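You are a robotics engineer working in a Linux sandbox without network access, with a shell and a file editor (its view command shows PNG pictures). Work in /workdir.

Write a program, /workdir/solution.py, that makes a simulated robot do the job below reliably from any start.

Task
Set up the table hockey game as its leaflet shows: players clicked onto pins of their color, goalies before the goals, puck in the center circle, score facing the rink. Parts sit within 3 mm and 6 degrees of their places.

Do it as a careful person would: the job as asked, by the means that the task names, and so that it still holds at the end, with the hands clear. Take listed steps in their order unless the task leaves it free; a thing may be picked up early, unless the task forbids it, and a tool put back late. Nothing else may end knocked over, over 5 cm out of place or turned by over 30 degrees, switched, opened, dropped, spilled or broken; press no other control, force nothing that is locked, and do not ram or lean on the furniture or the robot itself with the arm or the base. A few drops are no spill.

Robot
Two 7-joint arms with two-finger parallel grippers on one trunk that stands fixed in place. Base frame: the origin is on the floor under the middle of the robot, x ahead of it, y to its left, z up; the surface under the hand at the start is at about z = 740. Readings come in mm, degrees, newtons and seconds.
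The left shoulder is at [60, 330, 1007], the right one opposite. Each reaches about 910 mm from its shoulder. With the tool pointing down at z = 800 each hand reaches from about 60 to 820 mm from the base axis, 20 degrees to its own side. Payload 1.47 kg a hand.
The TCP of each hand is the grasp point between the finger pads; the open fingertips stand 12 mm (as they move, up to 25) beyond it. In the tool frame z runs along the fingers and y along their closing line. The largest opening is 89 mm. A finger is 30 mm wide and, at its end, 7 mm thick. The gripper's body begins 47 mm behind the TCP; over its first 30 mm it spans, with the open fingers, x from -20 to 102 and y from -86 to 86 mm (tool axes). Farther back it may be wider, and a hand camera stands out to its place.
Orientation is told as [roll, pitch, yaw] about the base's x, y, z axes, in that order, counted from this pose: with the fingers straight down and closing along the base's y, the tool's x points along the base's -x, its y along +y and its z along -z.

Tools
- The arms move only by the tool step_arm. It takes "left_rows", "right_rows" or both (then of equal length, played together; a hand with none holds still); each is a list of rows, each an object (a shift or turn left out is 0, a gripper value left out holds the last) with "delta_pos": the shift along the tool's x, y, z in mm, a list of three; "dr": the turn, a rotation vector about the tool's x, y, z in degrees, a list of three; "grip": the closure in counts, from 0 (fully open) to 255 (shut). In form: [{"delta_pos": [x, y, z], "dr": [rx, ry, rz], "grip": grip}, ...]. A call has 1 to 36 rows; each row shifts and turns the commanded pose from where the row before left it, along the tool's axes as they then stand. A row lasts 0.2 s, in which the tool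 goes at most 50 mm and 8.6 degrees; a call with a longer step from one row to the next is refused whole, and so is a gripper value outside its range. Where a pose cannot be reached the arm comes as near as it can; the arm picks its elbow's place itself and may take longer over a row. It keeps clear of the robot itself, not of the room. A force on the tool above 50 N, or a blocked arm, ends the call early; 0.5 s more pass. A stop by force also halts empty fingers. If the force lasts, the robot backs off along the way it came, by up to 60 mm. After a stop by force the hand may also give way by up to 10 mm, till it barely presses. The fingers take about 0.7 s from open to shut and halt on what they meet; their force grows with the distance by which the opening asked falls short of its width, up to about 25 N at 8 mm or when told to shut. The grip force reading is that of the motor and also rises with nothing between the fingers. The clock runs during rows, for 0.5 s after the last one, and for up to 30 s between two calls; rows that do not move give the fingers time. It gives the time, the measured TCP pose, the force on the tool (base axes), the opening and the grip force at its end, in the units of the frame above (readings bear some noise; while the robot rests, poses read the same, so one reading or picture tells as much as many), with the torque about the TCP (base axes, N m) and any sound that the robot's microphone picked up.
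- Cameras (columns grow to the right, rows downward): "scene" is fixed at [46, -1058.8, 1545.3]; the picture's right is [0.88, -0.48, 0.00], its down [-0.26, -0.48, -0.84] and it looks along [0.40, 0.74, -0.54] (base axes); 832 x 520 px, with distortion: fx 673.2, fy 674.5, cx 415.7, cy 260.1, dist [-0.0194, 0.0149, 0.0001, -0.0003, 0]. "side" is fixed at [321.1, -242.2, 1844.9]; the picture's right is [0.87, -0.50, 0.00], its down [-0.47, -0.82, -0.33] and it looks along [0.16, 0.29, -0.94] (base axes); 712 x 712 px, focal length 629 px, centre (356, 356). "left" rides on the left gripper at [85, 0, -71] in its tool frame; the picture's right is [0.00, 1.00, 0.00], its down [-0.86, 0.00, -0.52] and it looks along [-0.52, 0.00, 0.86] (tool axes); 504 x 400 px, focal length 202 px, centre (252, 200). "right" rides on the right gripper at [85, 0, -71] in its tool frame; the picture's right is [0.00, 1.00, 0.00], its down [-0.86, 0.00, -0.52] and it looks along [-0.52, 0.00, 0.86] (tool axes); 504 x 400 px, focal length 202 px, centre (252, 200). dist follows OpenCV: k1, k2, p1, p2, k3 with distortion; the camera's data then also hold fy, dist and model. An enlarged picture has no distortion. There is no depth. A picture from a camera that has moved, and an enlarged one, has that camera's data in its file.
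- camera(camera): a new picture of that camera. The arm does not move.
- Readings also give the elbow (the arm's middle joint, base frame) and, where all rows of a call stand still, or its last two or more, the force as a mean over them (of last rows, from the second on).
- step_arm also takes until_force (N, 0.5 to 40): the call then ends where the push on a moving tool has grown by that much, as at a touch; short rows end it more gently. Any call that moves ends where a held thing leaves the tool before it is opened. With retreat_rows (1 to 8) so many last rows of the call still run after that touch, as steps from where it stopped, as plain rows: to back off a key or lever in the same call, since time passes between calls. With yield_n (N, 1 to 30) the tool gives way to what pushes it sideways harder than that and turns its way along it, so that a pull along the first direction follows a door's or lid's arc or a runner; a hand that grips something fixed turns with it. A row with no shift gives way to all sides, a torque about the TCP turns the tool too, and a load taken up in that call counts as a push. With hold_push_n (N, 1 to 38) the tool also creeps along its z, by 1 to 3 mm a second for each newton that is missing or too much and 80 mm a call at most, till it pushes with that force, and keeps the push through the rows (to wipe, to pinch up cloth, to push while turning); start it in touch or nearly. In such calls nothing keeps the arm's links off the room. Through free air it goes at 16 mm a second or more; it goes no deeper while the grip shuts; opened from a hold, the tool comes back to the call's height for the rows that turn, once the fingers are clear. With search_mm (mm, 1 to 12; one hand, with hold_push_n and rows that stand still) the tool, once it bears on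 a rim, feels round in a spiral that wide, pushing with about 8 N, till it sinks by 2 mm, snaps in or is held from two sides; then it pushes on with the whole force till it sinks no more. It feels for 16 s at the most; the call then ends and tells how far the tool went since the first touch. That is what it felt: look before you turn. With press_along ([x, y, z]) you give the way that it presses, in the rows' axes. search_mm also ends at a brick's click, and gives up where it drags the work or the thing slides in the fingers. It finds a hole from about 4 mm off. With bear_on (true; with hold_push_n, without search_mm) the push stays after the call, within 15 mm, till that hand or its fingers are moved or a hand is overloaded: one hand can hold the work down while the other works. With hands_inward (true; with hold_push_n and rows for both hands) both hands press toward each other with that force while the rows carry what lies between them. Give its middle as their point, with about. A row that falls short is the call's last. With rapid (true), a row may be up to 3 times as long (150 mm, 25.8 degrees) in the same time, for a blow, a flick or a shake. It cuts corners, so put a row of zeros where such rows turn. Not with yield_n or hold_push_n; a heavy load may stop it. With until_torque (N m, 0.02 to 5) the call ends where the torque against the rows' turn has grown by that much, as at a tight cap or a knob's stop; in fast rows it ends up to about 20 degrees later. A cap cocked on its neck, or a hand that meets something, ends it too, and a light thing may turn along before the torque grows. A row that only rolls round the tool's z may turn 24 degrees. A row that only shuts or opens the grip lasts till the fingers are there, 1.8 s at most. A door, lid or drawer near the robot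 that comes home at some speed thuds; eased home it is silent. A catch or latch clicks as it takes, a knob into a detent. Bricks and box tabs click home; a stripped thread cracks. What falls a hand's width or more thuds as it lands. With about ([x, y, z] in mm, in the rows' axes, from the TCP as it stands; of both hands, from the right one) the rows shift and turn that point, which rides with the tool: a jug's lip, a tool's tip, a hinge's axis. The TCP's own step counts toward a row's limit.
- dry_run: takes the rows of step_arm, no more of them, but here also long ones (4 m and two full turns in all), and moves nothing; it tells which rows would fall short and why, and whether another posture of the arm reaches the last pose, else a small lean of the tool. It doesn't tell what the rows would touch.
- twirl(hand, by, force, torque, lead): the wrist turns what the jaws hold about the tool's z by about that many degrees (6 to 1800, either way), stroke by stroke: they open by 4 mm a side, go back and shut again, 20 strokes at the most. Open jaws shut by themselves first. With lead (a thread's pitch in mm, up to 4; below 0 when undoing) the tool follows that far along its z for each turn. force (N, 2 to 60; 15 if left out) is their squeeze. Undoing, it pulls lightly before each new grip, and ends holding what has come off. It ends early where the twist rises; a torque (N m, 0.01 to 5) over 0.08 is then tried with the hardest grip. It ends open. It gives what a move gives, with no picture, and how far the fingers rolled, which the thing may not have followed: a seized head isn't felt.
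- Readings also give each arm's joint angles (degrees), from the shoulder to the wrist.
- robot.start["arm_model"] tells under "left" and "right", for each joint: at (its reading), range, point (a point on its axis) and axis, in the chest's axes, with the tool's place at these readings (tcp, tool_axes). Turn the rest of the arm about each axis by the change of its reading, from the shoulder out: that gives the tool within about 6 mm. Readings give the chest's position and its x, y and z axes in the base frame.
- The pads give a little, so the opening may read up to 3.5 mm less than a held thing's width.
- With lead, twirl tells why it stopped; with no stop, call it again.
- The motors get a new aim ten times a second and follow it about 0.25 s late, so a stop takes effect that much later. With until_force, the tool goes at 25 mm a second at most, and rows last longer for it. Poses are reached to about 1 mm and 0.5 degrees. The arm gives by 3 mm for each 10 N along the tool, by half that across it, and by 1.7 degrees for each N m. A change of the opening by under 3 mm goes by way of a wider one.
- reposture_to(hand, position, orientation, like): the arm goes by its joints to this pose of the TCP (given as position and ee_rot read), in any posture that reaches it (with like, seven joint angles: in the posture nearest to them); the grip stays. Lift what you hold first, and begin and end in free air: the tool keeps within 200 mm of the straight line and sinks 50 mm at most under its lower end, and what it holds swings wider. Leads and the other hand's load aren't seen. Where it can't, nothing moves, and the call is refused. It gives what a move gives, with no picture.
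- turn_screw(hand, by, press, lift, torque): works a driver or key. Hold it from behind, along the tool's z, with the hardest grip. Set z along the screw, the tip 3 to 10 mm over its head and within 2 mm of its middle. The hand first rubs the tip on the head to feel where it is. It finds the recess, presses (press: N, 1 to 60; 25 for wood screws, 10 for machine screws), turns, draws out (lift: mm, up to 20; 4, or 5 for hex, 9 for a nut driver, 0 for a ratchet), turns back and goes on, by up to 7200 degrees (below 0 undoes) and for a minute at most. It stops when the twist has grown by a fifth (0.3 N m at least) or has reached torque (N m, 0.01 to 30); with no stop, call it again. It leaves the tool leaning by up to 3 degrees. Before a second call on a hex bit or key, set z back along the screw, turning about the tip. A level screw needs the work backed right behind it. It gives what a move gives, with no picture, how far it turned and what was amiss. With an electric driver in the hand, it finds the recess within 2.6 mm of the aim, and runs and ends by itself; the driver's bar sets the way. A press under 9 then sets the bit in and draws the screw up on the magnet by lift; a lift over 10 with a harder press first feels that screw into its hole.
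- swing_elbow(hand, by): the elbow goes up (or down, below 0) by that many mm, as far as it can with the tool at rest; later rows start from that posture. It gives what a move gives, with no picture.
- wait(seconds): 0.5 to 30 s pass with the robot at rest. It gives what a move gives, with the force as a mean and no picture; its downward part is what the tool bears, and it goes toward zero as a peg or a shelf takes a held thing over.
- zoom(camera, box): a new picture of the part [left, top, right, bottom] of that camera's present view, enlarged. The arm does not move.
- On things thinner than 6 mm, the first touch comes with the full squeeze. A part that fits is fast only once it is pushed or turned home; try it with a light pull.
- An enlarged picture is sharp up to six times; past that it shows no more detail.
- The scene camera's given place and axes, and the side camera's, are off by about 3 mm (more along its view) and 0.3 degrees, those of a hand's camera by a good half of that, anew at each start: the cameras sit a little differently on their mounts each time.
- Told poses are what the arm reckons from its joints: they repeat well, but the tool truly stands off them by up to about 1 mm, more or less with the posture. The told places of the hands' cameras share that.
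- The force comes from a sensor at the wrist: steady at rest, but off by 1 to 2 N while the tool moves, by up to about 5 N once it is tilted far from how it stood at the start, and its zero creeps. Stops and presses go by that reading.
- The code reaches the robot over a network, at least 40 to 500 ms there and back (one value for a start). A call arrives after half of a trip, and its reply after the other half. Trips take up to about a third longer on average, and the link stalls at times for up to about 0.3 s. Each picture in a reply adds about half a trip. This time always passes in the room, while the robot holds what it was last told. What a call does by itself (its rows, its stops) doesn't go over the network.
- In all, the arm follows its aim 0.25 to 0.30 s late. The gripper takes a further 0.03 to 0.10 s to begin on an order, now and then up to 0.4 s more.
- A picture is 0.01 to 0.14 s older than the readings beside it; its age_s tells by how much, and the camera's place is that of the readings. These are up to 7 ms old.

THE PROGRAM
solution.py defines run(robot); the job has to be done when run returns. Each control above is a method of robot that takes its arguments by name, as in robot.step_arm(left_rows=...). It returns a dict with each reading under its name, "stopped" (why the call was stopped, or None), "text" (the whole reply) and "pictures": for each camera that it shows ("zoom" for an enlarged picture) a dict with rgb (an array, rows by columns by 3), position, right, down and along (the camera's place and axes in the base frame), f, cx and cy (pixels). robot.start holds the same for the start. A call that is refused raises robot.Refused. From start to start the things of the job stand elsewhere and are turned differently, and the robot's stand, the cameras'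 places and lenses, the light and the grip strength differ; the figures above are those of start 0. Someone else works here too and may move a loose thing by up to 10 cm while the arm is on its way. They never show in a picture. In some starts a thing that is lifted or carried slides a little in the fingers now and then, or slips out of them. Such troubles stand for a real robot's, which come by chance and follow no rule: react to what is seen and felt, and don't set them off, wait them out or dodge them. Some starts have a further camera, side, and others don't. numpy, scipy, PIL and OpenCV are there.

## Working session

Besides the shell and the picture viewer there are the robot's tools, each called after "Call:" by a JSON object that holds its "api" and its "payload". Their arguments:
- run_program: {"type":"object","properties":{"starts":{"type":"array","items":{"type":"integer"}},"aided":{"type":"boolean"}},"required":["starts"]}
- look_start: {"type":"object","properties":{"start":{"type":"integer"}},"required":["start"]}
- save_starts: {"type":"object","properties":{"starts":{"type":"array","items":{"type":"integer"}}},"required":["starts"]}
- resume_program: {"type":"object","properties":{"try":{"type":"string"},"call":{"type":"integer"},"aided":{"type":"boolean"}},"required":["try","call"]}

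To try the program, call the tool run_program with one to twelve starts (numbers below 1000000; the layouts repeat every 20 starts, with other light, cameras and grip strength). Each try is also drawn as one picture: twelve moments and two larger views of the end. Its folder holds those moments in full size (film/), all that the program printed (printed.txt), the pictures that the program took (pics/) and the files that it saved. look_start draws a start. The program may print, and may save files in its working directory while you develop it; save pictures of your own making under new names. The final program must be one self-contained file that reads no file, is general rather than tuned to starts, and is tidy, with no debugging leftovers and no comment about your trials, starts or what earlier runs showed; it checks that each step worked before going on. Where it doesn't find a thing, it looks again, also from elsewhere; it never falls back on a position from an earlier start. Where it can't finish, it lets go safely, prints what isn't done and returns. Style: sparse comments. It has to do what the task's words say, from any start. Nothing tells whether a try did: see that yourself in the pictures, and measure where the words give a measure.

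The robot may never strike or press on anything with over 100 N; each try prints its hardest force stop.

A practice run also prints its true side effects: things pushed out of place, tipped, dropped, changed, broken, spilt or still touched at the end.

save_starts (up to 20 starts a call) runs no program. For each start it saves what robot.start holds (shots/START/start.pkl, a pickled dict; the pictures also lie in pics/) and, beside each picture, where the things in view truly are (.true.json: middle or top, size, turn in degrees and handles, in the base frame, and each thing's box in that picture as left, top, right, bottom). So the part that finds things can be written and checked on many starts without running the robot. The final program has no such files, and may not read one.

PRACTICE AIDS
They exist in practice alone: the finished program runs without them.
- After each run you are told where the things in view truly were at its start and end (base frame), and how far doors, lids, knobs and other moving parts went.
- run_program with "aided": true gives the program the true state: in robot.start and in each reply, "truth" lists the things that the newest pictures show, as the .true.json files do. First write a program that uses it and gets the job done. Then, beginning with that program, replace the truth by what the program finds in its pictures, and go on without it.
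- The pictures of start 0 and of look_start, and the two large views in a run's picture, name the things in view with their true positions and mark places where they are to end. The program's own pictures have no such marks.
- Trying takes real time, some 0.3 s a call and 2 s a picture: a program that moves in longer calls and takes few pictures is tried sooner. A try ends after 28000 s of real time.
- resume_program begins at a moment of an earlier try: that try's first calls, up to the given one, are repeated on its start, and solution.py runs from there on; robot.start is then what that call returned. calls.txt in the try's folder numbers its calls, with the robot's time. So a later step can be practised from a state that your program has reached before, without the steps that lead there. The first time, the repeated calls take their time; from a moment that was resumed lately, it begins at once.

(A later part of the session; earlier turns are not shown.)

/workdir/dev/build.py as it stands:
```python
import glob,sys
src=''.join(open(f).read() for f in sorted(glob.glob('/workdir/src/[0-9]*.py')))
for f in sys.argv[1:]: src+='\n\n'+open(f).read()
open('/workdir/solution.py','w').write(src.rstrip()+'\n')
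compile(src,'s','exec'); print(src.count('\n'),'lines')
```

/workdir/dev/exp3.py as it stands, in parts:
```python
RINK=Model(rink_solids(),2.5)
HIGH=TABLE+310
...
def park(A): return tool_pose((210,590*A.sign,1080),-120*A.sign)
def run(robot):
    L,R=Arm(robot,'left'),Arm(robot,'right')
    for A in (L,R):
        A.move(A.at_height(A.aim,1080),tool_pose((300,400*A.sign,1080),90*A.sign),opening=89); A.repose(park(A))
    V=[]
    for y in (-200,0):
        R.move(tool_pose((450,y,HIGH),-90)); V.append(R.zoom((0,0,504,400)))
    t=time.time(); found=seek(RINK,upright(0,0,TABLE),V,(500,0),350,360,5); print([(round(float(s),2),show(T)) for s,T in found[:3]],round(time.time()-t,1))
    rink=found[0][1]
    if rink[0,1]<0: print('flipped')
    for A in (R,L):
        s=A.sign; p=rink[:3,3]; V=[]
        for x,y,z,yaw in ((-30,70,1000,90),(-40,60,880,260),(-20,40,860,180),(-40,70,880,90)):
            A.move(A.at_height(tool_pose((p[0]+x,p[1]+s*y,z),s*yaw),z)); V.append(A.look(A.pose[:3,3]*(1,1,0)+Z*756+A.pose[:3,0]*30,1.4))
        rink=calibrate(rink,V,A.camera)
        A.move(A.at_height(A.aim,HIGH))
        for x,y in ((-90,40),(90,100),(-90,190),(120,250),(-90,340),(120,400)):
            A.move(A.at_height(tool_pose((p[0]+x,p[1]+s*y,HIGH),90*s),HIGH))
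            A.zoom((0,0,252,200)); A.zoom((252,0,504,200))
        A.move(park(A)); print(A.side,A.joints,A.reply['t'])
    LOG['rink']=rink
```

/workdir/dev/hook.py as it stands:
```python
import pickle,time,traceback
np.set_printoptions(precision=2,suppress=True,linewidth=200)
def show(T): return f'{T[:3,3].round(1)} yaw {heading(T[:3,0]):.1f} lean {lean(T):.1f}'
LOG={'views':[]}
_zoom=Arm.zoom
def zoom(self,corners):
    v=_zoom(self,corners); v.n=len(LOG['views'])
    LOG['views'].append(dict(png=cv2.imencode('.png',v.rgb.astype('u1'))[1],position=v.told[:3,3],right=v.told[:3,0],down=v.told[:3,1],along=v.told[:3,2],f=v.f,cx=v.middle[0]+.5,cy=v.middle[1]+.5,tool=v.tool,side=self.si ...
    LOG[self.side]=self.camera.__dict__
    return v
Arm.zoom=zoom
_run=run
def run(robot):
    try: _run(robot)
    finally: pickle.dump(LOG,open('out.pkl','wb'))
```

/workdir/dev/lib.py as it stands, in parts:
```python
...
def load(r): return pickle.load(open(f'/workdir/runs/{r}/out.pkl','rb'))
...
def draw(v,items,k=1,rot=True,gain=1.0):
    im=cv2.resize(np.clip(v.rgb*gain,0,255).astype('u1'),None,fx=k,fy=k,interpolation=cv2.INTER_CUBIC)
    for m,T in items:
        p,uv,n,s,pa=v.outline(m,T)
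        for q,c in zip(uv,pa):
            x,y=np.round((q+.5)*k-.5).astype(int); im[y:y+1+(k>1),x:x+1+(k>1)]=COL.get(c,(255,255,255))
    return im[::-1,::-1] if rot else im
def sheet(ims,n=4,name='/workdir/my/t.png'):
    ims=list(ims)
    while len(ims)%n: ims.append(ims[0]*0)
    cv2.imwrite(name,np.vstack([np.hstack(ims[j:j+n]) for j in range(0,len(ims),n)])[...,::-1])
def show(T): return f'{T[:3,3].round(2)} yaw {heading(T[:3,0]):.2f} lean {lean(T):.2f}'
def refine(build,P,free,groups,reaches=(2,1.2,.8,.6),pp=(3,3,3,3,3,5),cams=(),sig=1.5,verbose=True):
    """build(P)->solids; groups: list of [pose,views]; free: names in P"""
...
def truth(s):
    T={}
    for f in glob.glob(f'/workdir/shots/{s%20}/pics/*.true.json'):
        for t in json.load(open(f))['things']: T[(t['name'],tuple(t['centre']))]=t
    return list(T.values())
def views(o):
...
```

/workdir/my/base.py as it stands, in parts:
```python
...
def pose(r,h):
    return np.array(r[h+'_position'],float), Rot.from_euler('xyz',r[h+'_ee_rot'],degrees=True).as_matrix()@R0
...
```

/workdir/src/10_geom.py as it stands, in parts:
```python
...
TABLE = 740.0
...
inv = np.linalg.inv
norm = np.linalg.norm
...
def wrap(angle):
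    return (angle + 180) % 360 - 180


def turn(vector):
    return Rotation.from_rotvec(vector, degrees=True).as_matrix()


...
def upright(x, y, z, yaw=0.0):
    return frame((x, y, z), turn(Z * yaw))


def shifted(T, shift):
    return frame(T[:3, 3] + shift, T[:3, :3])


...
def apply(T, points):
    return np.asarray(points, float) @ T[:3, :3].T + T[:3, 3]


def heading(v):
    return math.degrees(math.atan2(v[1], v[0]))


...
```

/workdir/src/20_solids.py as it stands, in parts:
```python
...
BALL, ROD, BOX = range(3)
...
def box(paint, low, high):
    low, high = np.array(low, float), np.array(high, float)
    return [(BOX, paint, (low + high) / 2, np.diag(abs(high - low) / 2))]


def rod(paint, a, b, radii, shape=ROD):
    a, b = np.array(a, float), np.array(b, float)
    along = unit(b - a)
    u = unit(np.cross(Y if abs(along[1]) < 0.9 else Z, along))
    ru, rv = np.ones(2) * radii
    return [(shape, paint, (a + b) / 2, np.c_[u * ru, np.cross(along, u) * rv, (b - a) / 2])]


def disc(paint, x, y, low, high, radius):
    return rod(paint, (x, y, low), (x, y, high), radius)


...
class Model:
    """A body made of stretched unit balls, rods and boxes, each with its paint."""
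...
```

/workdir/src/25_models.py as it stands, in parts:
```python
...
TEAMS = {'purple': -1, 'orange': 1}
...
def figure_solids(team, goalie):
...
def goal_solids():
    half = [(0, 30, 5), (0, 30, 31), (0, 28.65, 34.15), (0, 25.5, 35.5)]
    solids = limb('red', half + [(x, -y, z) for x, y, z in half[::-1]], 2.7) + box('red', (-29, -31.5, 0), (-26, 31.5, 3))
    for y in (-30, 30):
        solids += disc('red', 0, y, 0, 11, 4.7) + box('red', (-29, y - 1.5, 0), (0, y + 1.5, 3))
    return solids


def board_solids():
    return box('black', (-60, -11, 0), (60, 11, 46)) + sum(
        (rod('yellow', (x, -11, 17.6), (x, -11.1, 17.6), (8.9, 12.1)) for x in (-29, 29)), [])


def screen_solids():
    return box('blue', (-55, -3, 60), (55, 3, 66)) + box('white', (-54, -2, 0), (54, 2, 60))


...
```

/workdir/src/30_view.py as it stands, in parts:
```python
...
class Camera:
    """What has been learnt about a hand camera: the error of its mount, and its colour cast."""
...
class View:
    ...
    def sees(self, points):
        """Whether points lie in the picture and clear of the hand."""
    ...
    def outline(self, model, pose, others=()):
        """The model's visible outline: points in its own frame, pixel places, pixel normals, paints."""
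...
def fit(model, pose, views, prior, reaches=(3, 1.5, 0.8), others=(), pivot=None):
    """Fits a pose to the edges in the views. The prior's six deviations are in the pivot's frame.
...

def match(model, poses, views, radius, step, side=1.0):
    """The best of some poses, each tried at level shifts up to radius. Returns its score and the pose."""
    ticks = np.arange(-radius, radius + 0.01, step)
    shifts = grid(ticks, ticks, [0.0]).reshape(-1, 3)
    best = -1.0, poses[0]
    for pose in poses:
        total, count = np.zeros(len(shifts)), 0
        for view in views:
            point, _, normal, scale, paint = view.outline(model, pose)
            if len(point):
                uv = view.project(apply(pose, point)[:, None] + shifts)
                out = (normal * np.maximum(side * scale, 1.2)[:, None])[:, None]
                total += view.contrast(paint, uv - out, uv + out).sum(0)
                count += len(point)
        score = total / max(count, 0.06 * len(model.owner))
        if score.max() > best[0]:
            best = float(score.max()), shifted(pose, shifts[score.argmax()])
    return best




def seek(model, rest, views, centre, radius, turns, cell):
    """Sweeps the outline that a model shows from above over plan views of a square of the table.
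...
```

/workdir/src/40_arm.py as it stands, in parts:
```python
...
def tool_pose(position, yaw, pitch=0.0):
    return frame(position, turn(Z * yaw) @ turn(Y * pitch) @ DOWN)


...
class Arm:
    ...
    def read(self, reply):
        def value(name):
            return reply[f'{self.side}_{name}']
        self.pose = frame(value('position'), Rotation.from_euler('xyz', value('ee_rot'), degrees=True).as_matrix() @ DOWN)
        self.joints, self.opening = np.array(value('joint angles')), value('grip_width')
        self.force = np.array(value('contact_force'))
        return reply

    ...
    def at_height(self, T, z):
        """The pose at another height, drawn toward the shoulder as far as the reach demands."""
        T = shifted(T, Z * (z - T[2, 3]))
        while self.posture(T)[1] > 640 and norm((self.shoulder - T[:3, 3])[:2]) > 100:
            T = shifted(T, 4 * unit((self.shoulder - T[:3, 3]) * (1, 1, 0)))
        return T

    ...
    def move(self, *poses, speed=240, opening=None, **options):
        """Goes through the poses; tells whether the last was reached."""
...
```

Call:
{"api": "run_program", "payload": {"starts": [20,24,28,30]}}

```text
start 20: the program ran to its end; ended at 104 s after 64 calls; force stops 0; side effects: none; picture: runs/015_start20/film.png
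truly, at the start (base frame, mm): toy goal middle [736.0, 110.0, 759.0], turned 0.0 degrees; end screen middle [759.0, 396.0, 778.0], turned -91.0 degrees; scoreboard post middle [716.0, -379.0, 795.0], turned -105.0 degrees; toy goal middle [790.0, -249.0, 759.0], turned -77.0 degrees; end screen middle [709.0, 398.0, 778.0], turned -91.0 degrees; scoreboard post middle [730.0, -324.0, 795.0], turned -105.0 degrees; toy scoreboard middle [557.0, -328.0, 763.0], turned 1.0 degrees; toy puck middle [506.0, 319.0, 745.0], turned 175.0 degrees; purple toy goalie middle [444.0, 345.0, 772.0], turned 48.0 degrees; purple toy skater middle [388.0, 254.0, 772.0], turned -99.0 degrees; purple toy skater middle [462.0, 413.0, 772.0], turned 41.0 degrees; purple toy skater middle [521.0, 434.0, 772.0], turned -60.0 degrees; purple toy skater middle [382.0, 203.0, 772.0], turned -98.0 degrees; purple toy skater middle [657.0, 347.0, 772.0], turned -170.0 degrees; orange toy goalie middle [731.0, -60.0, 772.0], turned -65.0 degrees; orange toy skater middle [391.0, -98.0, 772.0], turned -116.0 degrees
truly, at the end (base frame, mm): toy goal middle [736.0, 110.0, 759.0], turned 0.0 degrees; end screen middle [759.0, 396.0, 778.0], turned -91.0 degrees; scoreboard post middle [716.0, -379.0, 795.0], turned -105.0 degrees; toy goal middle [790.0, -249.0, 759.0], turned -77.0 degrees; end screen middle [709.0, 398.0, 778.0], turned -91.0 degrees; scoreboard post middle [730.0, -324.0, 795.0], turned -105.0 degrees; toy scoreboard middle [557.0, -328.0, 763.0], turned 1.0 degrees; toy puck middle [506.0, 319.0, 745.0], turned 175.0 degrees; purple toy goalie middle [444.0, 345.0, 772.0], turned 48.0 degrees; purple toy skater middle [388.0, 254.0, 772.0], turned -99.0 degrees; purple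 toy skater middle [462.0, 413.0, 772.0], turned 41.0 degrees; purple toy skater middle [521.0, 434.0, 772.0], turned -60.0 degrees; purple toy skater middle [382.0, 203.0, 772.0], turned -98.0 degrees; purple toy skater middle [657.0, 347.0, 772.0], turned -170.0 degrees; orange toy goalie middle [731.0, -60.0, 772.0], turned -65.0 degrees; orange toy skater middle [391.0, -98.0, 772.0], turned -116.0 degrees
[(0.27, '[565.  30. 740.] yaw -88.8 lean 0.0'), (0.14, '[535. -20. 740.] yaw -28.1 lean 0.0'), (0.14, '[520.   0. 740.] yaw -18.7 lean 0.0')] 1.1
rink [570.4  31.1 740. ] yaw -89.9 lean 0.0 [ 1.08 -1.12 -1.8   0.05  0.19  0.06] rms 0.264 0.39 [-0.01 -0.04]
right [-69.3 -35.1   6.3 129.5   3.8  85.2  -4.5] 62.0
rink [570.3  28.4 740.1] yaw -90.1 lean 0.0 [ 0.72 -1.91  0.63 -0.06 -0.04 -0.05] rms 0.259 0.46 [ 0.07 -0.09]
left [-78.8 -35.9  13.  129.4   7.7  85.8  -8.7] 104.1

start 24: the program ran to its end; ended at 113 s after 64 calls; force stops 0; side effects: none; picture: runs/015_start24/film.png
truly, at the start (base frame, mm): toy goal middle [683.0, 110.0, 759.0], turned 131.0 degrees; end screen middle [573.0, 145.0, 778.0], turned -90.0 degrees; scoreboard post middle [579.0, -514.0, 795.0], turned -98.0 degrees; toy goal middle [739.0, -443.0, 759.0], turned 107.0 degrees; end screen middle [523.0, 145.0, 778.0], turned -90.0 degrees; scoreboard post middle [587.0, -459.0, 795.0], turned -98.0 degrees; toy scoreboard middle [689.0, -550.0, 763.0], turned -160.0 degrees; toy puck middle [341.0, 90.0, 745.0], turned -23.0 degrees; purple toy goalie middle [427.0, 208.0, 772.0], turned 32.0 degrees; purple toy skater middle [628.0, 184.0, 772.0], turned 21.0 degrees; purple toy skater middle [792.0, 157.0, 772.0], turned -10.0 degrees; purple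 toy skater middle [400.0, 83.0, 772.0], turned 83.0 degrees; purple toy skater middle [291.0, 130.0, 772.0], turned 15.0 degrees; purple toy skater middle [372.0, 186.0, 772.0], turned -3.0 degrees; orange toy goalie middle [346.0, -502.0, 772.0], turned 169.0 degrees; orange toy skater middle [560.0, -610.0, 772.0], turned 109.0 degrees
truly, at the end (base frame, mm): toy goal middle [683.0, 110.0, 759.0], turned 131.0 degrees; end screen middle [573.0, 145.0, 778.0], turned -90.0 degrees; scoreboard post middle [579.0, -514.0, 795.0], turned -98.0 degrees; toy goal middle [739.0, -443.0, 759.0], turned 107.0 degrees; end screen middle [523.0, 145.0, 778.0], turned -90.0 degrees; scoreboard post middle [587.0, -459.0, 795.0], turned -98.0 degrees; toy scoreboard middle [689.0, -550.0, 763.0], turned -160.0 degrees; toy puck middle [341.0, 90.0, 745.0], turned -23.0 degrees; purple toy goalie middle [427.0, 208.0, 772.0], turned 32.0 degrees; purple toy skater middle [628.0, 184.0, 772.0], turned 21.0 degrees; purple toy skater middle [792.0, 157.0, 772.0], turned -10.0 degrees; purple toy skater middle [400.0, 83.0, 772.0], turned 83.0 degrees; purple toy skater middle [291.0, 130.0, 772.0], turned 15.0 degrees; purple toy skater middle [372.0, 186.0, 772.0], turned -3.0 degrees; orange toy goalie middle [346.0, -502.0, 772.0], turned 169.0 degrees; orange toy skater middle [560.0, -610.0, 772.0], turned 109.0 degrees
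[(0.26, '[ 470. -165.  740.] yaw -88.8 lean 0.0'), (0.13, '[ 525. -180.  740.] yaw -144.9 lean 0.0'), (0.12, '[400. -80. 740.] yaw 0.0 lean 0.0')] 1.1
rink [ 470.  -169.6  740. ] yaw -90.0 lean 0.0 [-0.05  0.05  1.34 -0.1   0.07  0.05] rms 0.25 0.42 [ 0.02 -0.01]
right [-58.4 -34.6  -1.2 129.4  -0.6  85.2   0.6] 65.8
rink [ 469.9 -169.8  740. ] yaw -90.1 lean 0.0 [-0.62 -0.26 -0.51  0.    0.    0.05] rms 0.298 0.36 [ 0.03 -0.04]
left [-92.7 -38.5  22.4 129.   13.6  87.3 -15.4] 112.5

start 28: the program ran to its end; ended at 97 s after 64 calls; force stops 0; side effects: none; picture: runs/015_start28/film.png
truly, at the start (base frame, mm): toy goal middle [598.0, 157.0, 759.0], turned -122.0 degrees; end screen middle [729.0, 183.0, 778.0], turned -97.0 degrees; scoreboard post middle [719.0, -490.0, 795.0], turned -89.0 degrees; toy goal middle [825.0, -470.0, 759.0], turned -19.0 degrees; end screen middle [679.0, 189.0, 778.0], turned -97.0 degrees; scoreboard post middle [718.0, -434.0, 795.0], turned -89.0 degrees; toy scoreboard middle [653.0, -514.0, 763.0], turned 102.0 degrees; toy puck middle [514.0, 234.0, 745.0], turned -97.0 degrees; purple toy goalie middle [582.0, 266.0, 772.0], turned -154.0 degrees; purple toy skater middle [371.0, 255.0, 772.0], turned 160.0 degrees; purple toy skater middle [399.0, 91.0, 772.0], turned 153.0 degrees; purple toy skater middle [471.0, 81.0, 772.0], turned -14.0 degrees; purple toy skater middle [436.0, 173.0, 772.0], turned 25.0 degrees; purple toy skater middle [429.0, 225.0, 772.0], turned 78.0 degrees; orange toy goalie middle [418.0, -589.0, 772.0], turned 136.0 degrees; orange toy skater middle [440.0, -438.0, 772.0], turned -145.0 degrees
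truly, at the end (base frame, mm): toy goal middle [598.0, 157.0, 759.0], turned -122.0 degrees; end screen middle [729.0, 183.0, 778.0], turned -97.0 degrees; scoreboard post middle [719.0, -490.0, 795.0], turned -89.0 degrees; toy goal middle [825.0, -470.0, 759.0], turned -19.0 degrees; end screen middle [679.0, 189.0, 778.0], turned -97.0 degrees; scoreboard post middle [718.0, -434.0, 795.0], turned -89.0 degrees; toy scoreboard middle [653.0, -514.0, 763.0], turned 102.0 degrees; toy puck middle [514.0, 234.0, 745.0], turned -97.0 degrees; purple toy goalie middle [582.0, 266.0, 772.0], turned -154.0 degrees; purple toy skater middle [371.0, 255.0, 772.0], turned 160.0 degrees; purple toy skater middle [399.0, 91.0, 772.0], turned 153.0 degrees; purple toy skater middle [471.0, 81.0, 772.0], turned -14.0 degrees; purple toy skater middle [436.0, 173.0, 772.0], turned 25.0 degrees; purple toy skater middle [429.0, 225.0, 772.0], turned 78.0 degrees; orange toy goalie middle [418.0, -589.0, 772.0], turned 136.0 degrees; orange toy skater middle [440.0, -438.0, 772.0], turned -145.0 degrees
[(0.28, '[ 570. -165.  740.] yaw -88.8 lean 0.0'), (0.13, '[ 670. -185.  740.] yaw 0.0 lean 0.0'), (0.13, '[ 655. -200.  740.] yaw 161.3 lean 0.0')] 1.2
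rink [ 570.7 -170.2  740. ] yaw -89.8 lean 0.0 [0.28 1.22 0.23 0.04 0.21 0.13] rms 0.249 0.47 [ 0.05 -0.09]
right [-70.  -35.    6.8 129.5   4.1  85.3  -4.6] 57.2
rink [ 570.1 -170.1  740. ] yaw -89.8 lean 0.0 [0.02 0.44 4.53 0.03 0.11 0.08] rms 0.249 0.41 [ 0.02 -0.05]
left [-86.  -36.9  17.9 129.   10.5  86.6 -12.1] 97.0

start 30: the program ran to its end; ended at 97 s after 64 calls; force stops 0; side effects: none; picture: runs/015_start30/film.png
truly, at the start (base frame, mm): toy goal middle [593.0, 303.0, 759.0], turned -91.0 degrees; end screen middle [774.0, 194.0, 778.0], turned -87.0 degrees; scoreboard post middle [802.0, -390.0, 795.0], turned -92.0 degrees; toy goal middle [636.0, -384.0, 759.0], turned 175.0 degrees; end screen middle [724.0, 191.0, 778.0], turned -87.0 degrees; scoreboard post middle [804.0, -334.0, 795.0], turned -92.0 degrees; toy scoreboard middle [685.0, -433.0, 763.0], turned -90.0 degrees; toy puck middle [426.0, 321.0, 745.0], turned -78.0 degrees; purple toy goalie middle [440.0, -84.0, 772.0], turned -147.0 degrees; purple toy skater middle [434.0, 43.0, 772.0], turned -177.0 degrees; purple toy skater middle [565.0, 221.0, 772.0], turned 1.0 degrees; purple toy skater middle [618.0, 245.0, 772.0], turned -106.0 degrees; purple toy skater middle [460.0, 249.0, 772.0], turned 4.0 degrees; purple toy skater middle [549.0, 160.0, 772.0], turned 84.0 degrees; orange toy goalie middle [527.0, -530.0, 772.0], turned -100.0 degrees; orange toy skater middle [500.0, -462.0, 772.0], turned -47.0 degrees
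truly, at the end (base frame, mm): toy goal middle [593.0, 303.0, 759.0], turned -91.0 degrees; end screen middle [774.0, 194.0, 778.0], turned -87.0 degrees; scoreboard post middle [802.0, -390.0, 795.0], turned -92.0 degrees; toy goal middle [636.0, -384.0, 759.0], turned 175.0 degrees; end screen middle [724.0, 191.0, 778.0], turned -87.0 degrees; scoreboard post middle [804.0, -334.0, 795.0], turned -92.0 degrees; toy scoreboard middle [685.0, -433.0, 763.0], turned -90.0 degrees; toy puck middle [426.0, 321.0, 745.0], turned -78.0 degrees; purple toy goalie middle [440.0, -84.0, 772.0], turned -147.0 degrees; purple toy skater middle [434.0, 43.0, 772.0], turned -177.0 degrees; purple toy skater middle [565.0, 221.0, 772.0], turned 1.0 degrees; purple toy skater middle [618.0, 245.0, 772.0], turned -106.0 degrees; purple toy skater middle [460.0, 249.0, 772.0], turned 4.0 degrees; purple toy skater middle [549.0, 160.0, 772.0], turned 84.0 degrees; orange toy goalie middle [527.0, -530.0, 772.0], turned -100.0 degrees; orange toy skater middle [500.0, -462.0, 772.0], turned -47.0 degrees
[(0.26, '[ 615. -115.  740.] yaw -88.8 lean 0.0'), (0.13, '[ 700. -150.  740.] yaw -107.5 lean 0.0'), (0.13, '[ 655. -140.  740.] yaw -100.5 lean 0.0')] 1.1
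rink [ 619.6 -118.1  740. ] yaw -89.8 lean 0.0 [ 0.95  0.67  1.46 -0.12  0.17  0.09] rms 0.423 0.33 [-0.02  0.06]
right [-69.9 -35.    7.1 129.4   4.   85.5  -4.3] 58.2
rink [ 620.  -119.9  740. ] yaw -89.9 lean 0.0 [ 0.78  1.15 -2.49  0.12  0.07  0.  ] rms 0.415 0.33 [-0.01  0.05]
left [-80.3 -36.3  14.2 129.4   8.4  86.   -9.5] 97.1
```

```bash
cd /workdir/dev && cat > s0.py <<'EOF'
exec(open('/workdir/dev/lib.py').read())
V=views(load(sys.argv[1]))
ims=[cv2.resize(v.rgb.astype('u1'),None,fx=.66,fy=.66,interpolation=cv2.INTER_AREA) for v in V if abs(v.f-403)<2]
sheet(ims,6)
EOF
python3 s0.py 015_start30
```

```text
(no output)
```

View /workdir/my/t.png

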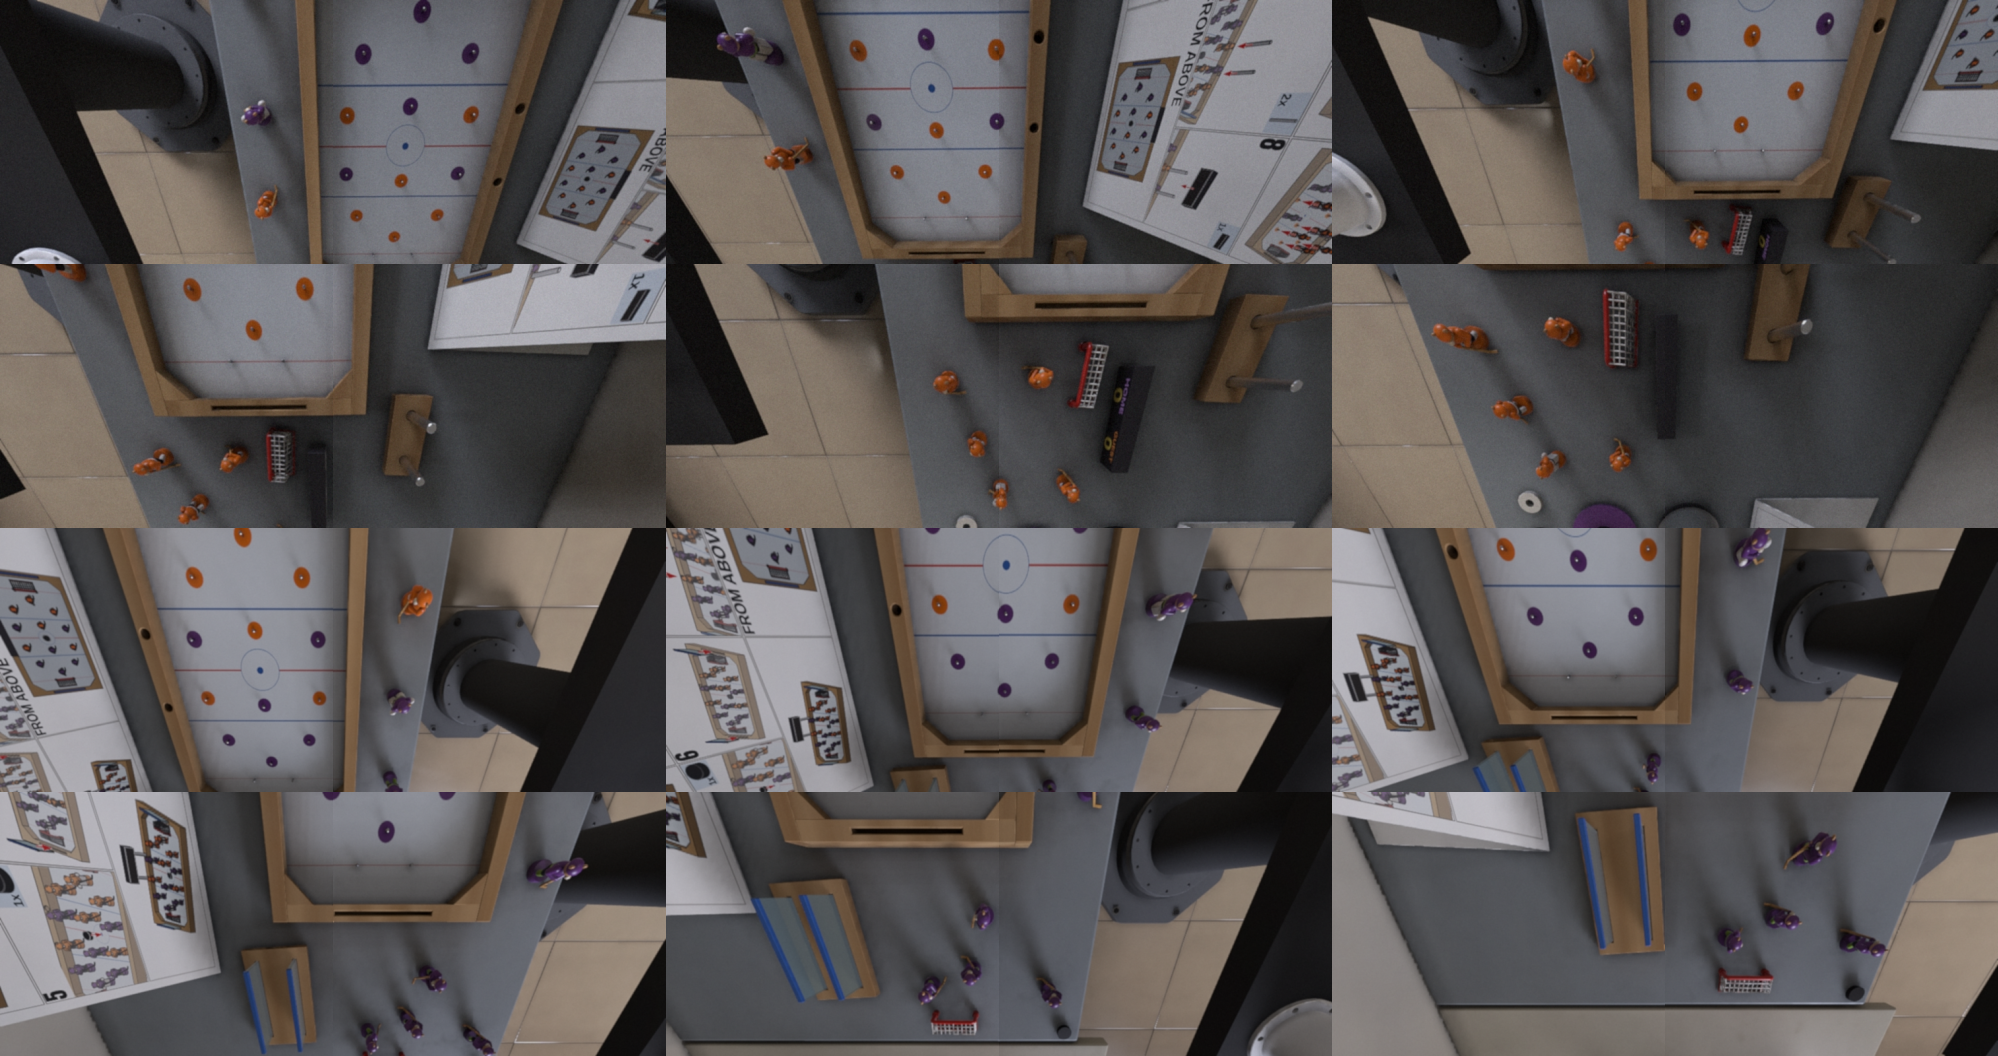

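```bash
cd /workdir/dev && cat > d1.py <<'EOF'
exec(open('/workdir/dev/lib.py').read())
def leaflet_solids():
    up=turn(Y*28)@Z
    return rod('white',(0,0,0),up*305,(1.5,211),BOX)
M={'purple':(Model(figure_solids('purple',0)),0,360,2,'purple'),'orange':(Model(figure_solids('orange',0)),0,360,2,'orange'),
 'goal':(Model(goal_solids()),0,360,2,'toy goal$'),'puck':(Model(disc('black',0,0,0,10,11)),0,0,2,'puck'),
 'screen':(Model(screen_solids()),5,180,2.5,'screen'),'board':(Model(board_solids()),0,180,3,'toy scoreboard'),
 'pholder':(Model(box('wood',(-49,-21.5,0),(49,21.5,26))),0,180,3,'post'),'sholder':(Model(box('wood',(-70,-42.5,0),(70,42.5,17))),0,180,3,'screen'),
 'post':(Model(disc('white',0,0,99,100,5),.4),5,0,2,'post'),
 'leaflet':(Model(leaflet_solids(),5),0,360,7,'zzz'),'glass':(Model(disc('black',0,0,0,10,47)),0,0,3,'zzz')}
import re
for r in sys.argv[2:]:
    o=load(r); V=[v for v in views(o) if abs(v.f-403)<2]; K=o['rink']; tr=truth(int(r.split('start')[1]))
    print(r)
    for n in sys.argv[1].split(','):
        m,z,turns,cell,pat=M[n]; t=time.time()
        F=seek(m,upright(0,0,740+z),V,K[:3,3]+X*50,600,turns,cell)
        P=np.array([x['centre'][:2] for x in tr if re.search(pat,x['name'])]).reshape(-1,2)
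        def tag(T):
            d=norm(P-T[:2,3],axis=1).min(initial=999); q=(T-K)[:2,3]
            return f'*{d:.0f}' if d<(30 if 'holder' in n else 16) else f'({q[0]:.0f},{q[1]:.0f})'
        F=[(s,T) for s,T in F if (abs(apply(inv(K),T[:3,3])[:2])>(212,127)).any()]
        print(' ',n,f'{time.time()-t:.1f}s',len(F),' '.join(f'{s:.2f}{tag(T)}' for s,T in F[:9 if n in TEAMS else 5]))
EOF
python3 d1.py purple,orange,goal,puck,screen,board,pholder,sholder,post,leaflet,glass 015_start30 015_start24
```

```text
015_start30
  purple 8.3s 93 0.53*4 0.46*5 0.42*3 0.42*6 0.39*3 0.36*4 0.34(6,-400) 0.30(-152,-268) 0.28(-182,-70)
  orange 7.2s 92 0.58(-152,-266) 0.52(6,-400) 0.51(-44,-264) 0.46*5 0.46(-182,-70) 0.30*5 0.28(-162,372) 0.23(-152,342) 0.23(-54,344)
  goal 5.4s 34 0.37*12 0.26*12 0.20(58,-266) 0.15(548,-150) 0.15(566,-214)
  puck 0.9s 401 0.63*3 0.56(-160,370) 0.55(-182,156) 0.51(434,-58) 0.45(-54,340)
  screen 2.0s 16 0.78*2 0.70*2 0.13(130,307) 0.11(133,332) 0.11(78,220)
  board 2.3s 751 0.44*1 0.43(365,-150) 0.40(-43,-219) 0.40(266,-153) 0.39(-175,399)
  pholder 1.4s 91 0.48*26 0.31(110,291) 0.29(107,333) 0.26(137,291) 0.26(137,264)
  sholder 1.4s 109 0.48*24 0.33*3 0.28*2 0.28*29 0.26*28
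  post 0.3s 472 0.95*2 0.90*3 0.77(188,160) 0.73(-328,-260) 0.73(-396,394)
  leaflet 1.7s 1723 0.59(211,70) 0.48(253,70) 0.45(274,63) 0.42(134,-7) 0.41(351,63)
  glass 0.4s 335 0.29(-403,108) 0.28(68,-252) 0.27(-448,-294) 0.27(-262,-57) 0.27(-262,45)
015_start24
  purple 8.4s 157 0.52*4 0.51*6 0.50*5 0.42*5 0.40*6 0.36*5 0.31(-66,-248) 0.29(86,-444) 0.27(108,-414)
  orange 7.4s 153 0.59(-66,-248) 0.56*5 0.47(170,-100) 0.45(-166,-130) 0.44(-0,-278) 0.39*4 0.29(154,356) 0.28(-182,302) 0.27(108,-414)
  goal 5.2s 17 0.44*12 0.38*12 0.23*13 0.13(208,-280) 0.13(190,304)
  puck 0.9s 409 0.77*1 0.58(420,104) 0.56(440,202) 0.52(-182,304) 0.49(354,-140)
  screen 1.8s 7 0.66*1 0.64*2 0.12(77,320) 0.09(147,340) 0.09(-0,363)
  board 2.2s 749 0.48(-481,-246) 0.47(332,-216) 0.47(389,-222) 0.46(350,-219) 0.45(419,-225)
  pholder 1.3s 144 0.55*26 0.32(74,294) 0.31(74,333) 0.31(95,294) 0.29(95,333)
  sholder 1.4s 169 0.49*21 0.32*0 0.30*30 0.30(50,345) 0.27(158,-333)
  post 0.3s 493 0.83(228,96) 0.82(-446,100) 0.79(232,120) 0.79(212,-348) 0.76(198,86)
  leaflet 1.6s 1907 0.64(218,21) 0.43(190,14) 0.43(323,14) 0.42(-272,-112) 0.42(344,21)
  glass 0.3s 349 0.34(-262,117) 0.29(-265,96) 0.29(-322,-246) 0.28(-265,45) 0.27(173,-156)
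```

```bash
cd /workdir && python3 - <<'EOF'
s=open('src/30_view.py').read()
s=s.replace('''def match(model, poses, views, radius, step, side=1.0):
    """The best of some poses, each tried at level shifts up to radius. Returns its score and the pose."""''','''def match(model, poses, views, radius=0, step=1, others=()):
    """The best of some poses, each tried at level shifts up to radius. Returns its score and the pose."""''')
s=s.replace("point, _, normal, scale, paint = view.outline(model, pose)\n","point, _, normal, scale, paint = view.outline(model, pose, others)\n")
s=s.replace("np.maximum(side * scale, 1.2)[:, None])[:, None]","np.maximum(max(0.7 * step, 1) * scale, 1.2)[:, None])[:, None]")
open('src/30_view.py','w').write(s)
EOF
cd dev && cat > d2.py <<'EOF'
exec(open('/workdir/dev/lib.py').read())
def leaflet_solids():
    up=turn(Y*28)@Z
    return rod('white',(0,0,0),up*305,(1.5,211),BOX)
fig=lambda t:[Model(figure_solids(t,g),2) for g in (0,1)]
M={'purple':(fig('purple'),0,360,2.5,'purple',range(0,360,24)),'orange':(fig('orange'),0,360,2.5,'orange',range(0,360,24)),
 'goal':([Model(goal_solids())],0,360,2.5,'toy goal$',(0,180)),'puck':([Model(disc('black',0,0,0,10,11))],0,0,2,'puck',(0,)),
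 'screen':([Model(screen_solids())],5,180,2.5,'screen',(0,)),'board':([Model(board_solids())],0,180,3,'toy scoreboard',(0,180)),
 'pholder':([Model(box('wood',(-49,-21.5,0),(49,21.5,26)))],0,180,3,'post',(0,)),'sholder':([Model(box('wood',(-70,-42.5,0),(70,42.5,17)))],0,180,3,'screen',(0,)),
 'leaflet':([Model(leaflet_solids(),5)],0,360,7,'zzz',(0,)),'glass':([Model(disc('black',0,0,0,10,47))],0,0,3,'zzz',(0,))}
import re
def near_views(V,T,n=5):
    p=apply(T,(0,0,20)); return sorted([v for v in V if v.sees(p[None])[0]],key=lambda v:norm(v.eye-p))[:n]
for r in sys.argv[2:]:
    o=load(r); V=[v for v in views(o) if abs(v.f-403)<2]; K=o['rink']; tr=truth(int(r.split('start')[1]))
    print(r)
    for n in sys.argv[1].split(','):
        ms,z,turns,cell,pat,tries=M[n]; t=time.time()
        F=seek(ms[0],upright(0,0,740+z),V,K[:3,3]+X*50,600,turns,cell)
        P=[x for x in tr if re.search(pat,x['name'])]
        F=[(s,T) for s,T in F if (abs(apply(inv(K),T[:3,3])[:2])>(212,127)).any()]
        out=[]
        for s0,G in F[:8]:
            W=near_views(V,G) if n!='leaflet' else V; res=[]
            for k,m in enumerate(ms):
                for T in sorted([match(m,[G@upright(0,0,0,a)],W,cell,cell) for a in tries],key=lambda x:-x[0])[:3]:
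                    T,q=fit(m,T[1],W,(3,3,.1,0,0,10),(1.5*cell,.7*cell,.8)); res.append((match(m,[T],W)[0],q,k,T))
            res.sort(key=lambda x:-x[0]); s,q,k,T=res[0]
            s2=max([x[0] for x in res if abs(wrap(heading(x[3][:3,0])-heading(T[:3,0])))>30],default=0); s3=max([x[0] for x in res if x[2]!=k],default=0)
            c=apply(T,(2.2,-4.5,0) if n in TEAMS else (-12,0,0) if n=='goal' else (0,0,0))
            x=min(P,key=lambda x:norm(x['centre'][:2]-c[:2]),default=None); d=norm(x['centre'][:2]-c[:2]) if x else 999
            tag=f"*{d:.1f}mm {wrap(heading(T[:3,0])-x['yaw']):.0f}deg {'goalie' in x['name']:d}" if d<(30 if 'holder' in n else 12) else f'{(T-K)[:2,3].round()} {heading(T[:3,0]):.0f}'
            print(f'    {n} {s0:.2f} -> {s:.2f} q {q:.2f} (turn {s2:.2f} kind {s3:.2f}) k{k} n{len(W)} {tag}')
        print(f'  {time.time()-t:.1f}s')
EOF
python3 d2.py purple,orange,goal,puck,board,leaflet 015_start30
```

```text
015_start30
    purple 0.49 -> 0.46 q 0.48 (turn 0.22 kind 0.35) k0 n3 *1.4mm -2deg 0
    purple 0.46 -> 0.45 q 0.49 (turn 0.22 kind 0.38) k0 n3 *1.3mm -3deg 0
    purple 0.44 -> 0.52 q 0.54 (turn 0.28 kind 0.41) k0 n4 *0.7mm -1deg 0
    purple 0.38 -> 0.47 q 0.46 (turn 0.20 kind 0.34) k0 n4 *1.3mm -1deg 0
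    purple 0.37 -> 0.45 q 0.48 (turn 0.24 kind 0.38) k0 n3 *1.3mm -1deg 0
    purple 0.36 -> 0.44 q 0.45 (turn 0.00 kind 0.39) k1 n5 *1.9mm 0deg 1
    purple 0.30 -> 0.23 q 0.26 (turn 0.12 kind 0.23) k0 n2 [   6. -399.] 165
    purple 0.26 -> 0.25 q 0.25 (turn 0.07 kind 0.24) k0 n4 [-183.  -71.] 106
  10.0s
    orange 0.53 -> 0.57 q 0.57 (turn 0.27 kind 0.50) k0 n4 [-152. -267.] 12
    orange 0.51 -> 0.50 q 0.53 (turn 0.28 kind 0.43) k0 n2 [   6. -399.] 165
    orange 0.49 -> 0.47 q 0.48 (turn 0.20 kind 0.43) k0 n4 [-183.  -71.] 107
    orange 0.45 -> 0.47 q 0.47 (turn 0.28 kind 0.38) k0 n3 *1.2mm 1deg 0
    orange 0.44 -> 0.50 q 0.50 (turn 0.26 kind 0.43) k0 n4 [ -44. -264.] -163
    orange 0.33 -> 0.48 q 0.50 (turn 0.00 kind 0.41) k1 n2 *2.0mm -2deg 1
    orange 0.25 -> 0.20 q 0.22 (turn 0.03 kind 0.17) k0 n3 [-57. 343.] -0
    orange 0.25 -> 0.21 q 0.24 (turn 0.05 kind 0.15) k0 n3 [-163.  372.] 1
  8.3s
    goal 0.37 -> 0.47 q 0.48 (turn 0.28 kind 0.00) k0 n4 *2.1mm 0deg 0
    goal 0.27 -> 0.47 q 0.48 (turn 0.39 kind 0.00) k0 n2 *0.5mm 0deg 0
    goal 0.19 -> 0.08 q 0.08 (turn 0.01 kind 0.00) k0 n4 *2.9mm -174deg 0
    goal 0.16 -> 0.12 q 0.12 (turn 0.00 kind 0.00) k0 n4 [  58. -271.] -4
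    goal 0.15 -> 0.00 q 0.00 (turn 0.00 kind 0.00) k0 n0 [ 548. -152.] 67
    goal 0.15 -> 0.09 q 0.10 (turn 0.05 kind 0.00) k0 n1 [ 546. -184.] 86
    goal 0.14 -> 0.11 q 0.10 (turn 0.04 kind 0.00) k0 n1 [ 526. -168.] -94
    goal 0.14 -> 0.10 q 0.13 (turn 0.03 kind 0.00) k0 n1 [ 565. -212.] -102
  4.4s
    puck 0.63 -> 0.91 q 0.94 (turn 0.00 kind 0.00) k0 n2 *0.8mm 75deg 0
    puck 0.56 -> 0.52 q 0.53 (turn 0.00 kind 0.00) k0 n3 [-162.  371.] -6
    puck 0.55 -> 0.47 q 0.50 (turn 0.00 kind 0.00) k0 n4 [-184.  158.] -5
    puck 0.51 -> 0.44 q 0.37 (turn 0.00 kind 0.00) k0 n1 [432. -56.] 0
    puck 0.45 -> 0.38 q 0.40 (turn 0.00 kind 0.00) k0 n3 [-57. 343.] 10
    puck 0.44 -> 0.96 q 0.00 (turn 0.00 kind 0.00) k0 n1 [482. 249.] -7
    puck 0.44 -> 0.29 q 0.31 (turn 0.00 kind 0.00) k0 n1 [-453. -330.] 0
    puck 0.43 -> 0.08 q 0.10 (turn 0.00 kind 0.00) k0 n3 [-371.  -20.] 0
  1.1s
    board 0.44 -> 0.49 q 0.45 (turn 0.43 kind 0.00) k0 n3 *2.1mm -0deg 0
    board 0.43 -> 0.18 q 0.19 (turn 0.13 kind 0.00) k0 n3 [ 362. -150.] 2
    board 0.40 -> 0.15 q 0.17 (turn 0.13 kind 0.00) k0 n5 [ -40. -220.] 0
    board 0.40 -> 0.14 q 0.16 (turn 0.11 kind 0.00) k0 n4 [ 266. -153.] 2
    board 0.39 -> 0.21 q 0.17 (turn 0.17 kind 0.00) k0 n3 [-179.  404.] -63
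    board 0.37 -> 0.19 q 0.22 (turn 0.14 kind 0.00) k0 n5 [-140.  -78.] -90
    board 0.37 -> 0.15 q 0.17 (turn 0.14 kind 0.00) k0 n5 [  63. -220.] -180
    board 0.37 -> 0.14 q 0.14 (turn 0.12 kind 0.00) k0 n4 [-133.  318.] -61
  3.3s
    leaflet 0.59 -> 0.76 q 0.70 (turn 0.00 kind 0.00) k0 n24 [208.  68.] -2
    leaflet 0.48 -> 0.28 q 0.25 (turn 0.00 kind 0.00) k0 n24 [261.  67.] -175
    leaflet 0.45 -> 0.08 q 0.08 (turn 0.00 kind 0.00) k0 n24 [265.  64.] 170
    leaflet 0.42 -> 0.13 q 0.12 (turn 0.00 kind 0.00) k0 n24 [130.   2.] 179
    leaflet 0.41 -> 0.06 q 0.07 (turn 0.00 kind 0.00) k0 n24 [343.  63.] 178
    leaflet 0.41 -> 0.10 q 0.11 (turn 0.00 kind 0.00) k0 n24 [326.  61.] 178
    leaflet 0.40 -> 0.17 q 0.18 (turn 0.00 kind 0.00) k0 n24 [ -72. -246.] 106
    leaflet 0.39 -> 0.00 q 0.06 (turn 0.00 kind 0.00) k0 n24 [-172.  -20.] 22
  2.7s
```

```bash
cd /workdir/dev && cat > d3.py <<'EOF'
exec(open('/workdir/dev/lib.py').read())
def build(P):
    up=turn(Y*float(P['lean']))@Z
    return rod('white',(0,0,0),up*float(P['len']),(1.5,float(P['half'])),BOX)
P=dict(lean=28,len=305,half=211,step=5)
G=[]
for r in ('015_start30','015_start24','015_start20','015_start28'):
    o=load(r); V=views(o); K=o['rink']; m=Model(build(P),5)
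    T=seek(m,upright(0,0,740),V,K[:3,3]+X*50,600,360,7)[0][1]; T,q=fit(m,T,V,(9,9,.1,0,0,3),(14,8,4,2)); print(show(shifted(T,-K[:3,3])),q)
    st=pickle.load(open(f'/workdir/shots/{int(r[-2:])-20}/start.pkl','rb'))
    G.append([T,V+[View(p,Camera()) for n,p in st['pictures'].items() if n in('scene','side')]])
Q=refine(build,P,['lean','len','half'],G,(12,8,4,2),pp=(9,9,.1,0,0,3),sig=10)
m=Model(build(Q),5); T,V=G[0]
sheet([cv2.resize(draw(v,[(m,T)],2,False),(500,400),interpolation=cv2.INTER_AREA) for v in (V[7],V[9],V[13],V[22],V[24],V[28],V[-1],V[-2])],4)
EOF
python3 d3.py
```

```text
[207.79  67.92   0.01] yaw -1.95 lean 0.00 0.8181655406951904
[216.81  15.39   0.8 ] yaw 0.42 lean 0.00 0.8457317352294922
[214.48  11.02   1.21] yaw -0.71 lean 0.00 0.7594794631004333
[215.02  57.58   0.97] yaw -0.74 lean 0.00 0.8047297596931458
reach 12 n 4411 rms 0.739 w 0.92
reach 8 n 4462 rms 0.737 w 0.91
reach 4 n 4455 rms 0.696 w 0.86
reach 2 n 4457 rms 0.654 w 0.83
lean 28.76
len 305.33
half 210.16
[827.83 -53.38 739.84] yaw -1.90 lean 0.00
[ 686.2  -154.31  741.56] yaw 0.40 lean 0.00
[784.04  39.39 742.23] yaw -0.81 lean 0.00
[ 784.61 -112.74  741.38] yaw -0.80 lean 0.00
```

View /workdir/my/t.png

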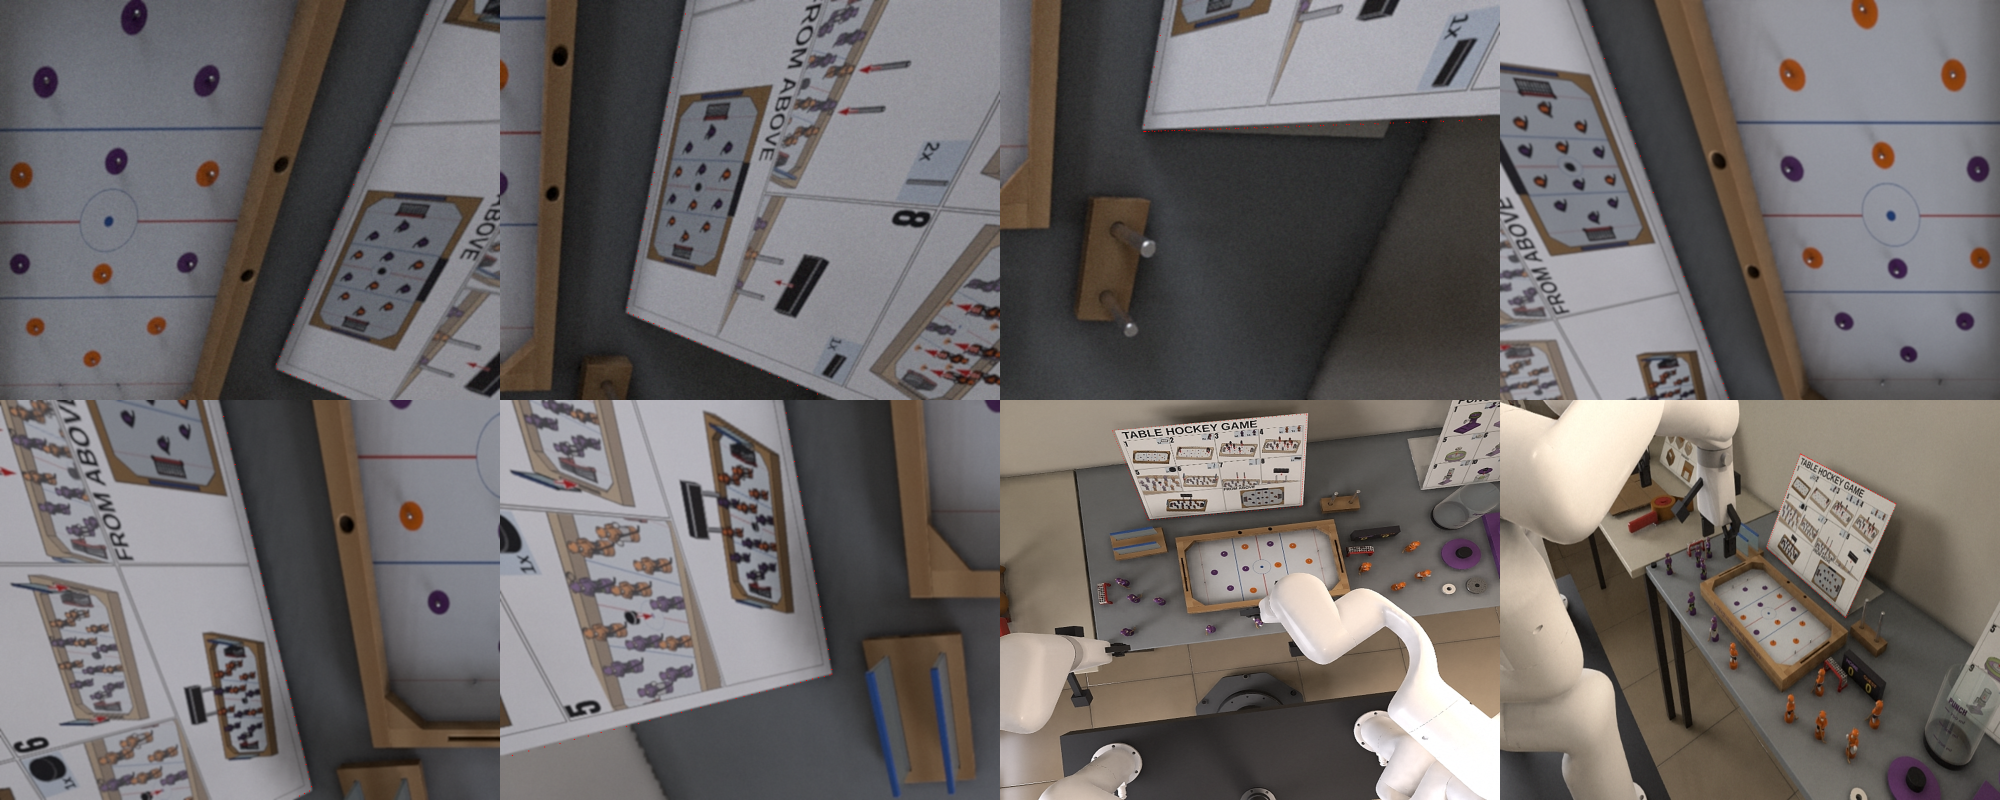

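```bash
cd /workdir && python3 - <<'EOF'
s=open('dev/exp3.py').read()
s=s.replace("""for x,y in ((-90,40),(90,100),(-90,190),(120,250),(-90,340),(120,400)):
            A.move(A.at_height(tool_pose((p[0]+x,p[1]+s*y,HIGH),90*s),HIGH))""","""for x,y,yaw in ((-90,40,90),(90,100,90),(-90,190,90),(120,250,90),(-90,340,90),(120,400,90),(60,500,90),(150,400,260),(-70,400,260)):
            A.move(A.at_height(tool_pose((p[0]+x,p[1]+s*y,HIGH),yaw*s),HIGH))""")
s=s.replace("t=time.time(); found=seek(RINK,upright(0,0,TABLE),V,(500,0),350,360,5); print([(round(float(s),2),show(T)) for s,T in found[:3]],round(time.time()-t,1))","found=seek(RINK,upright(0,0,TABLE),V,(500,0),350,360,5); print([round(float(s),2) for s,T in found[:2]])")
s=s.replace("A.move(park(A)); print(A.side,A.joints,A.reply['t'])","A.move(park(A))")
open('dev/exp3.py','w').write(s)
EOF
python3 dev/build.py dev/exp3.py dev/hook.py
```

```text
698 lines
```

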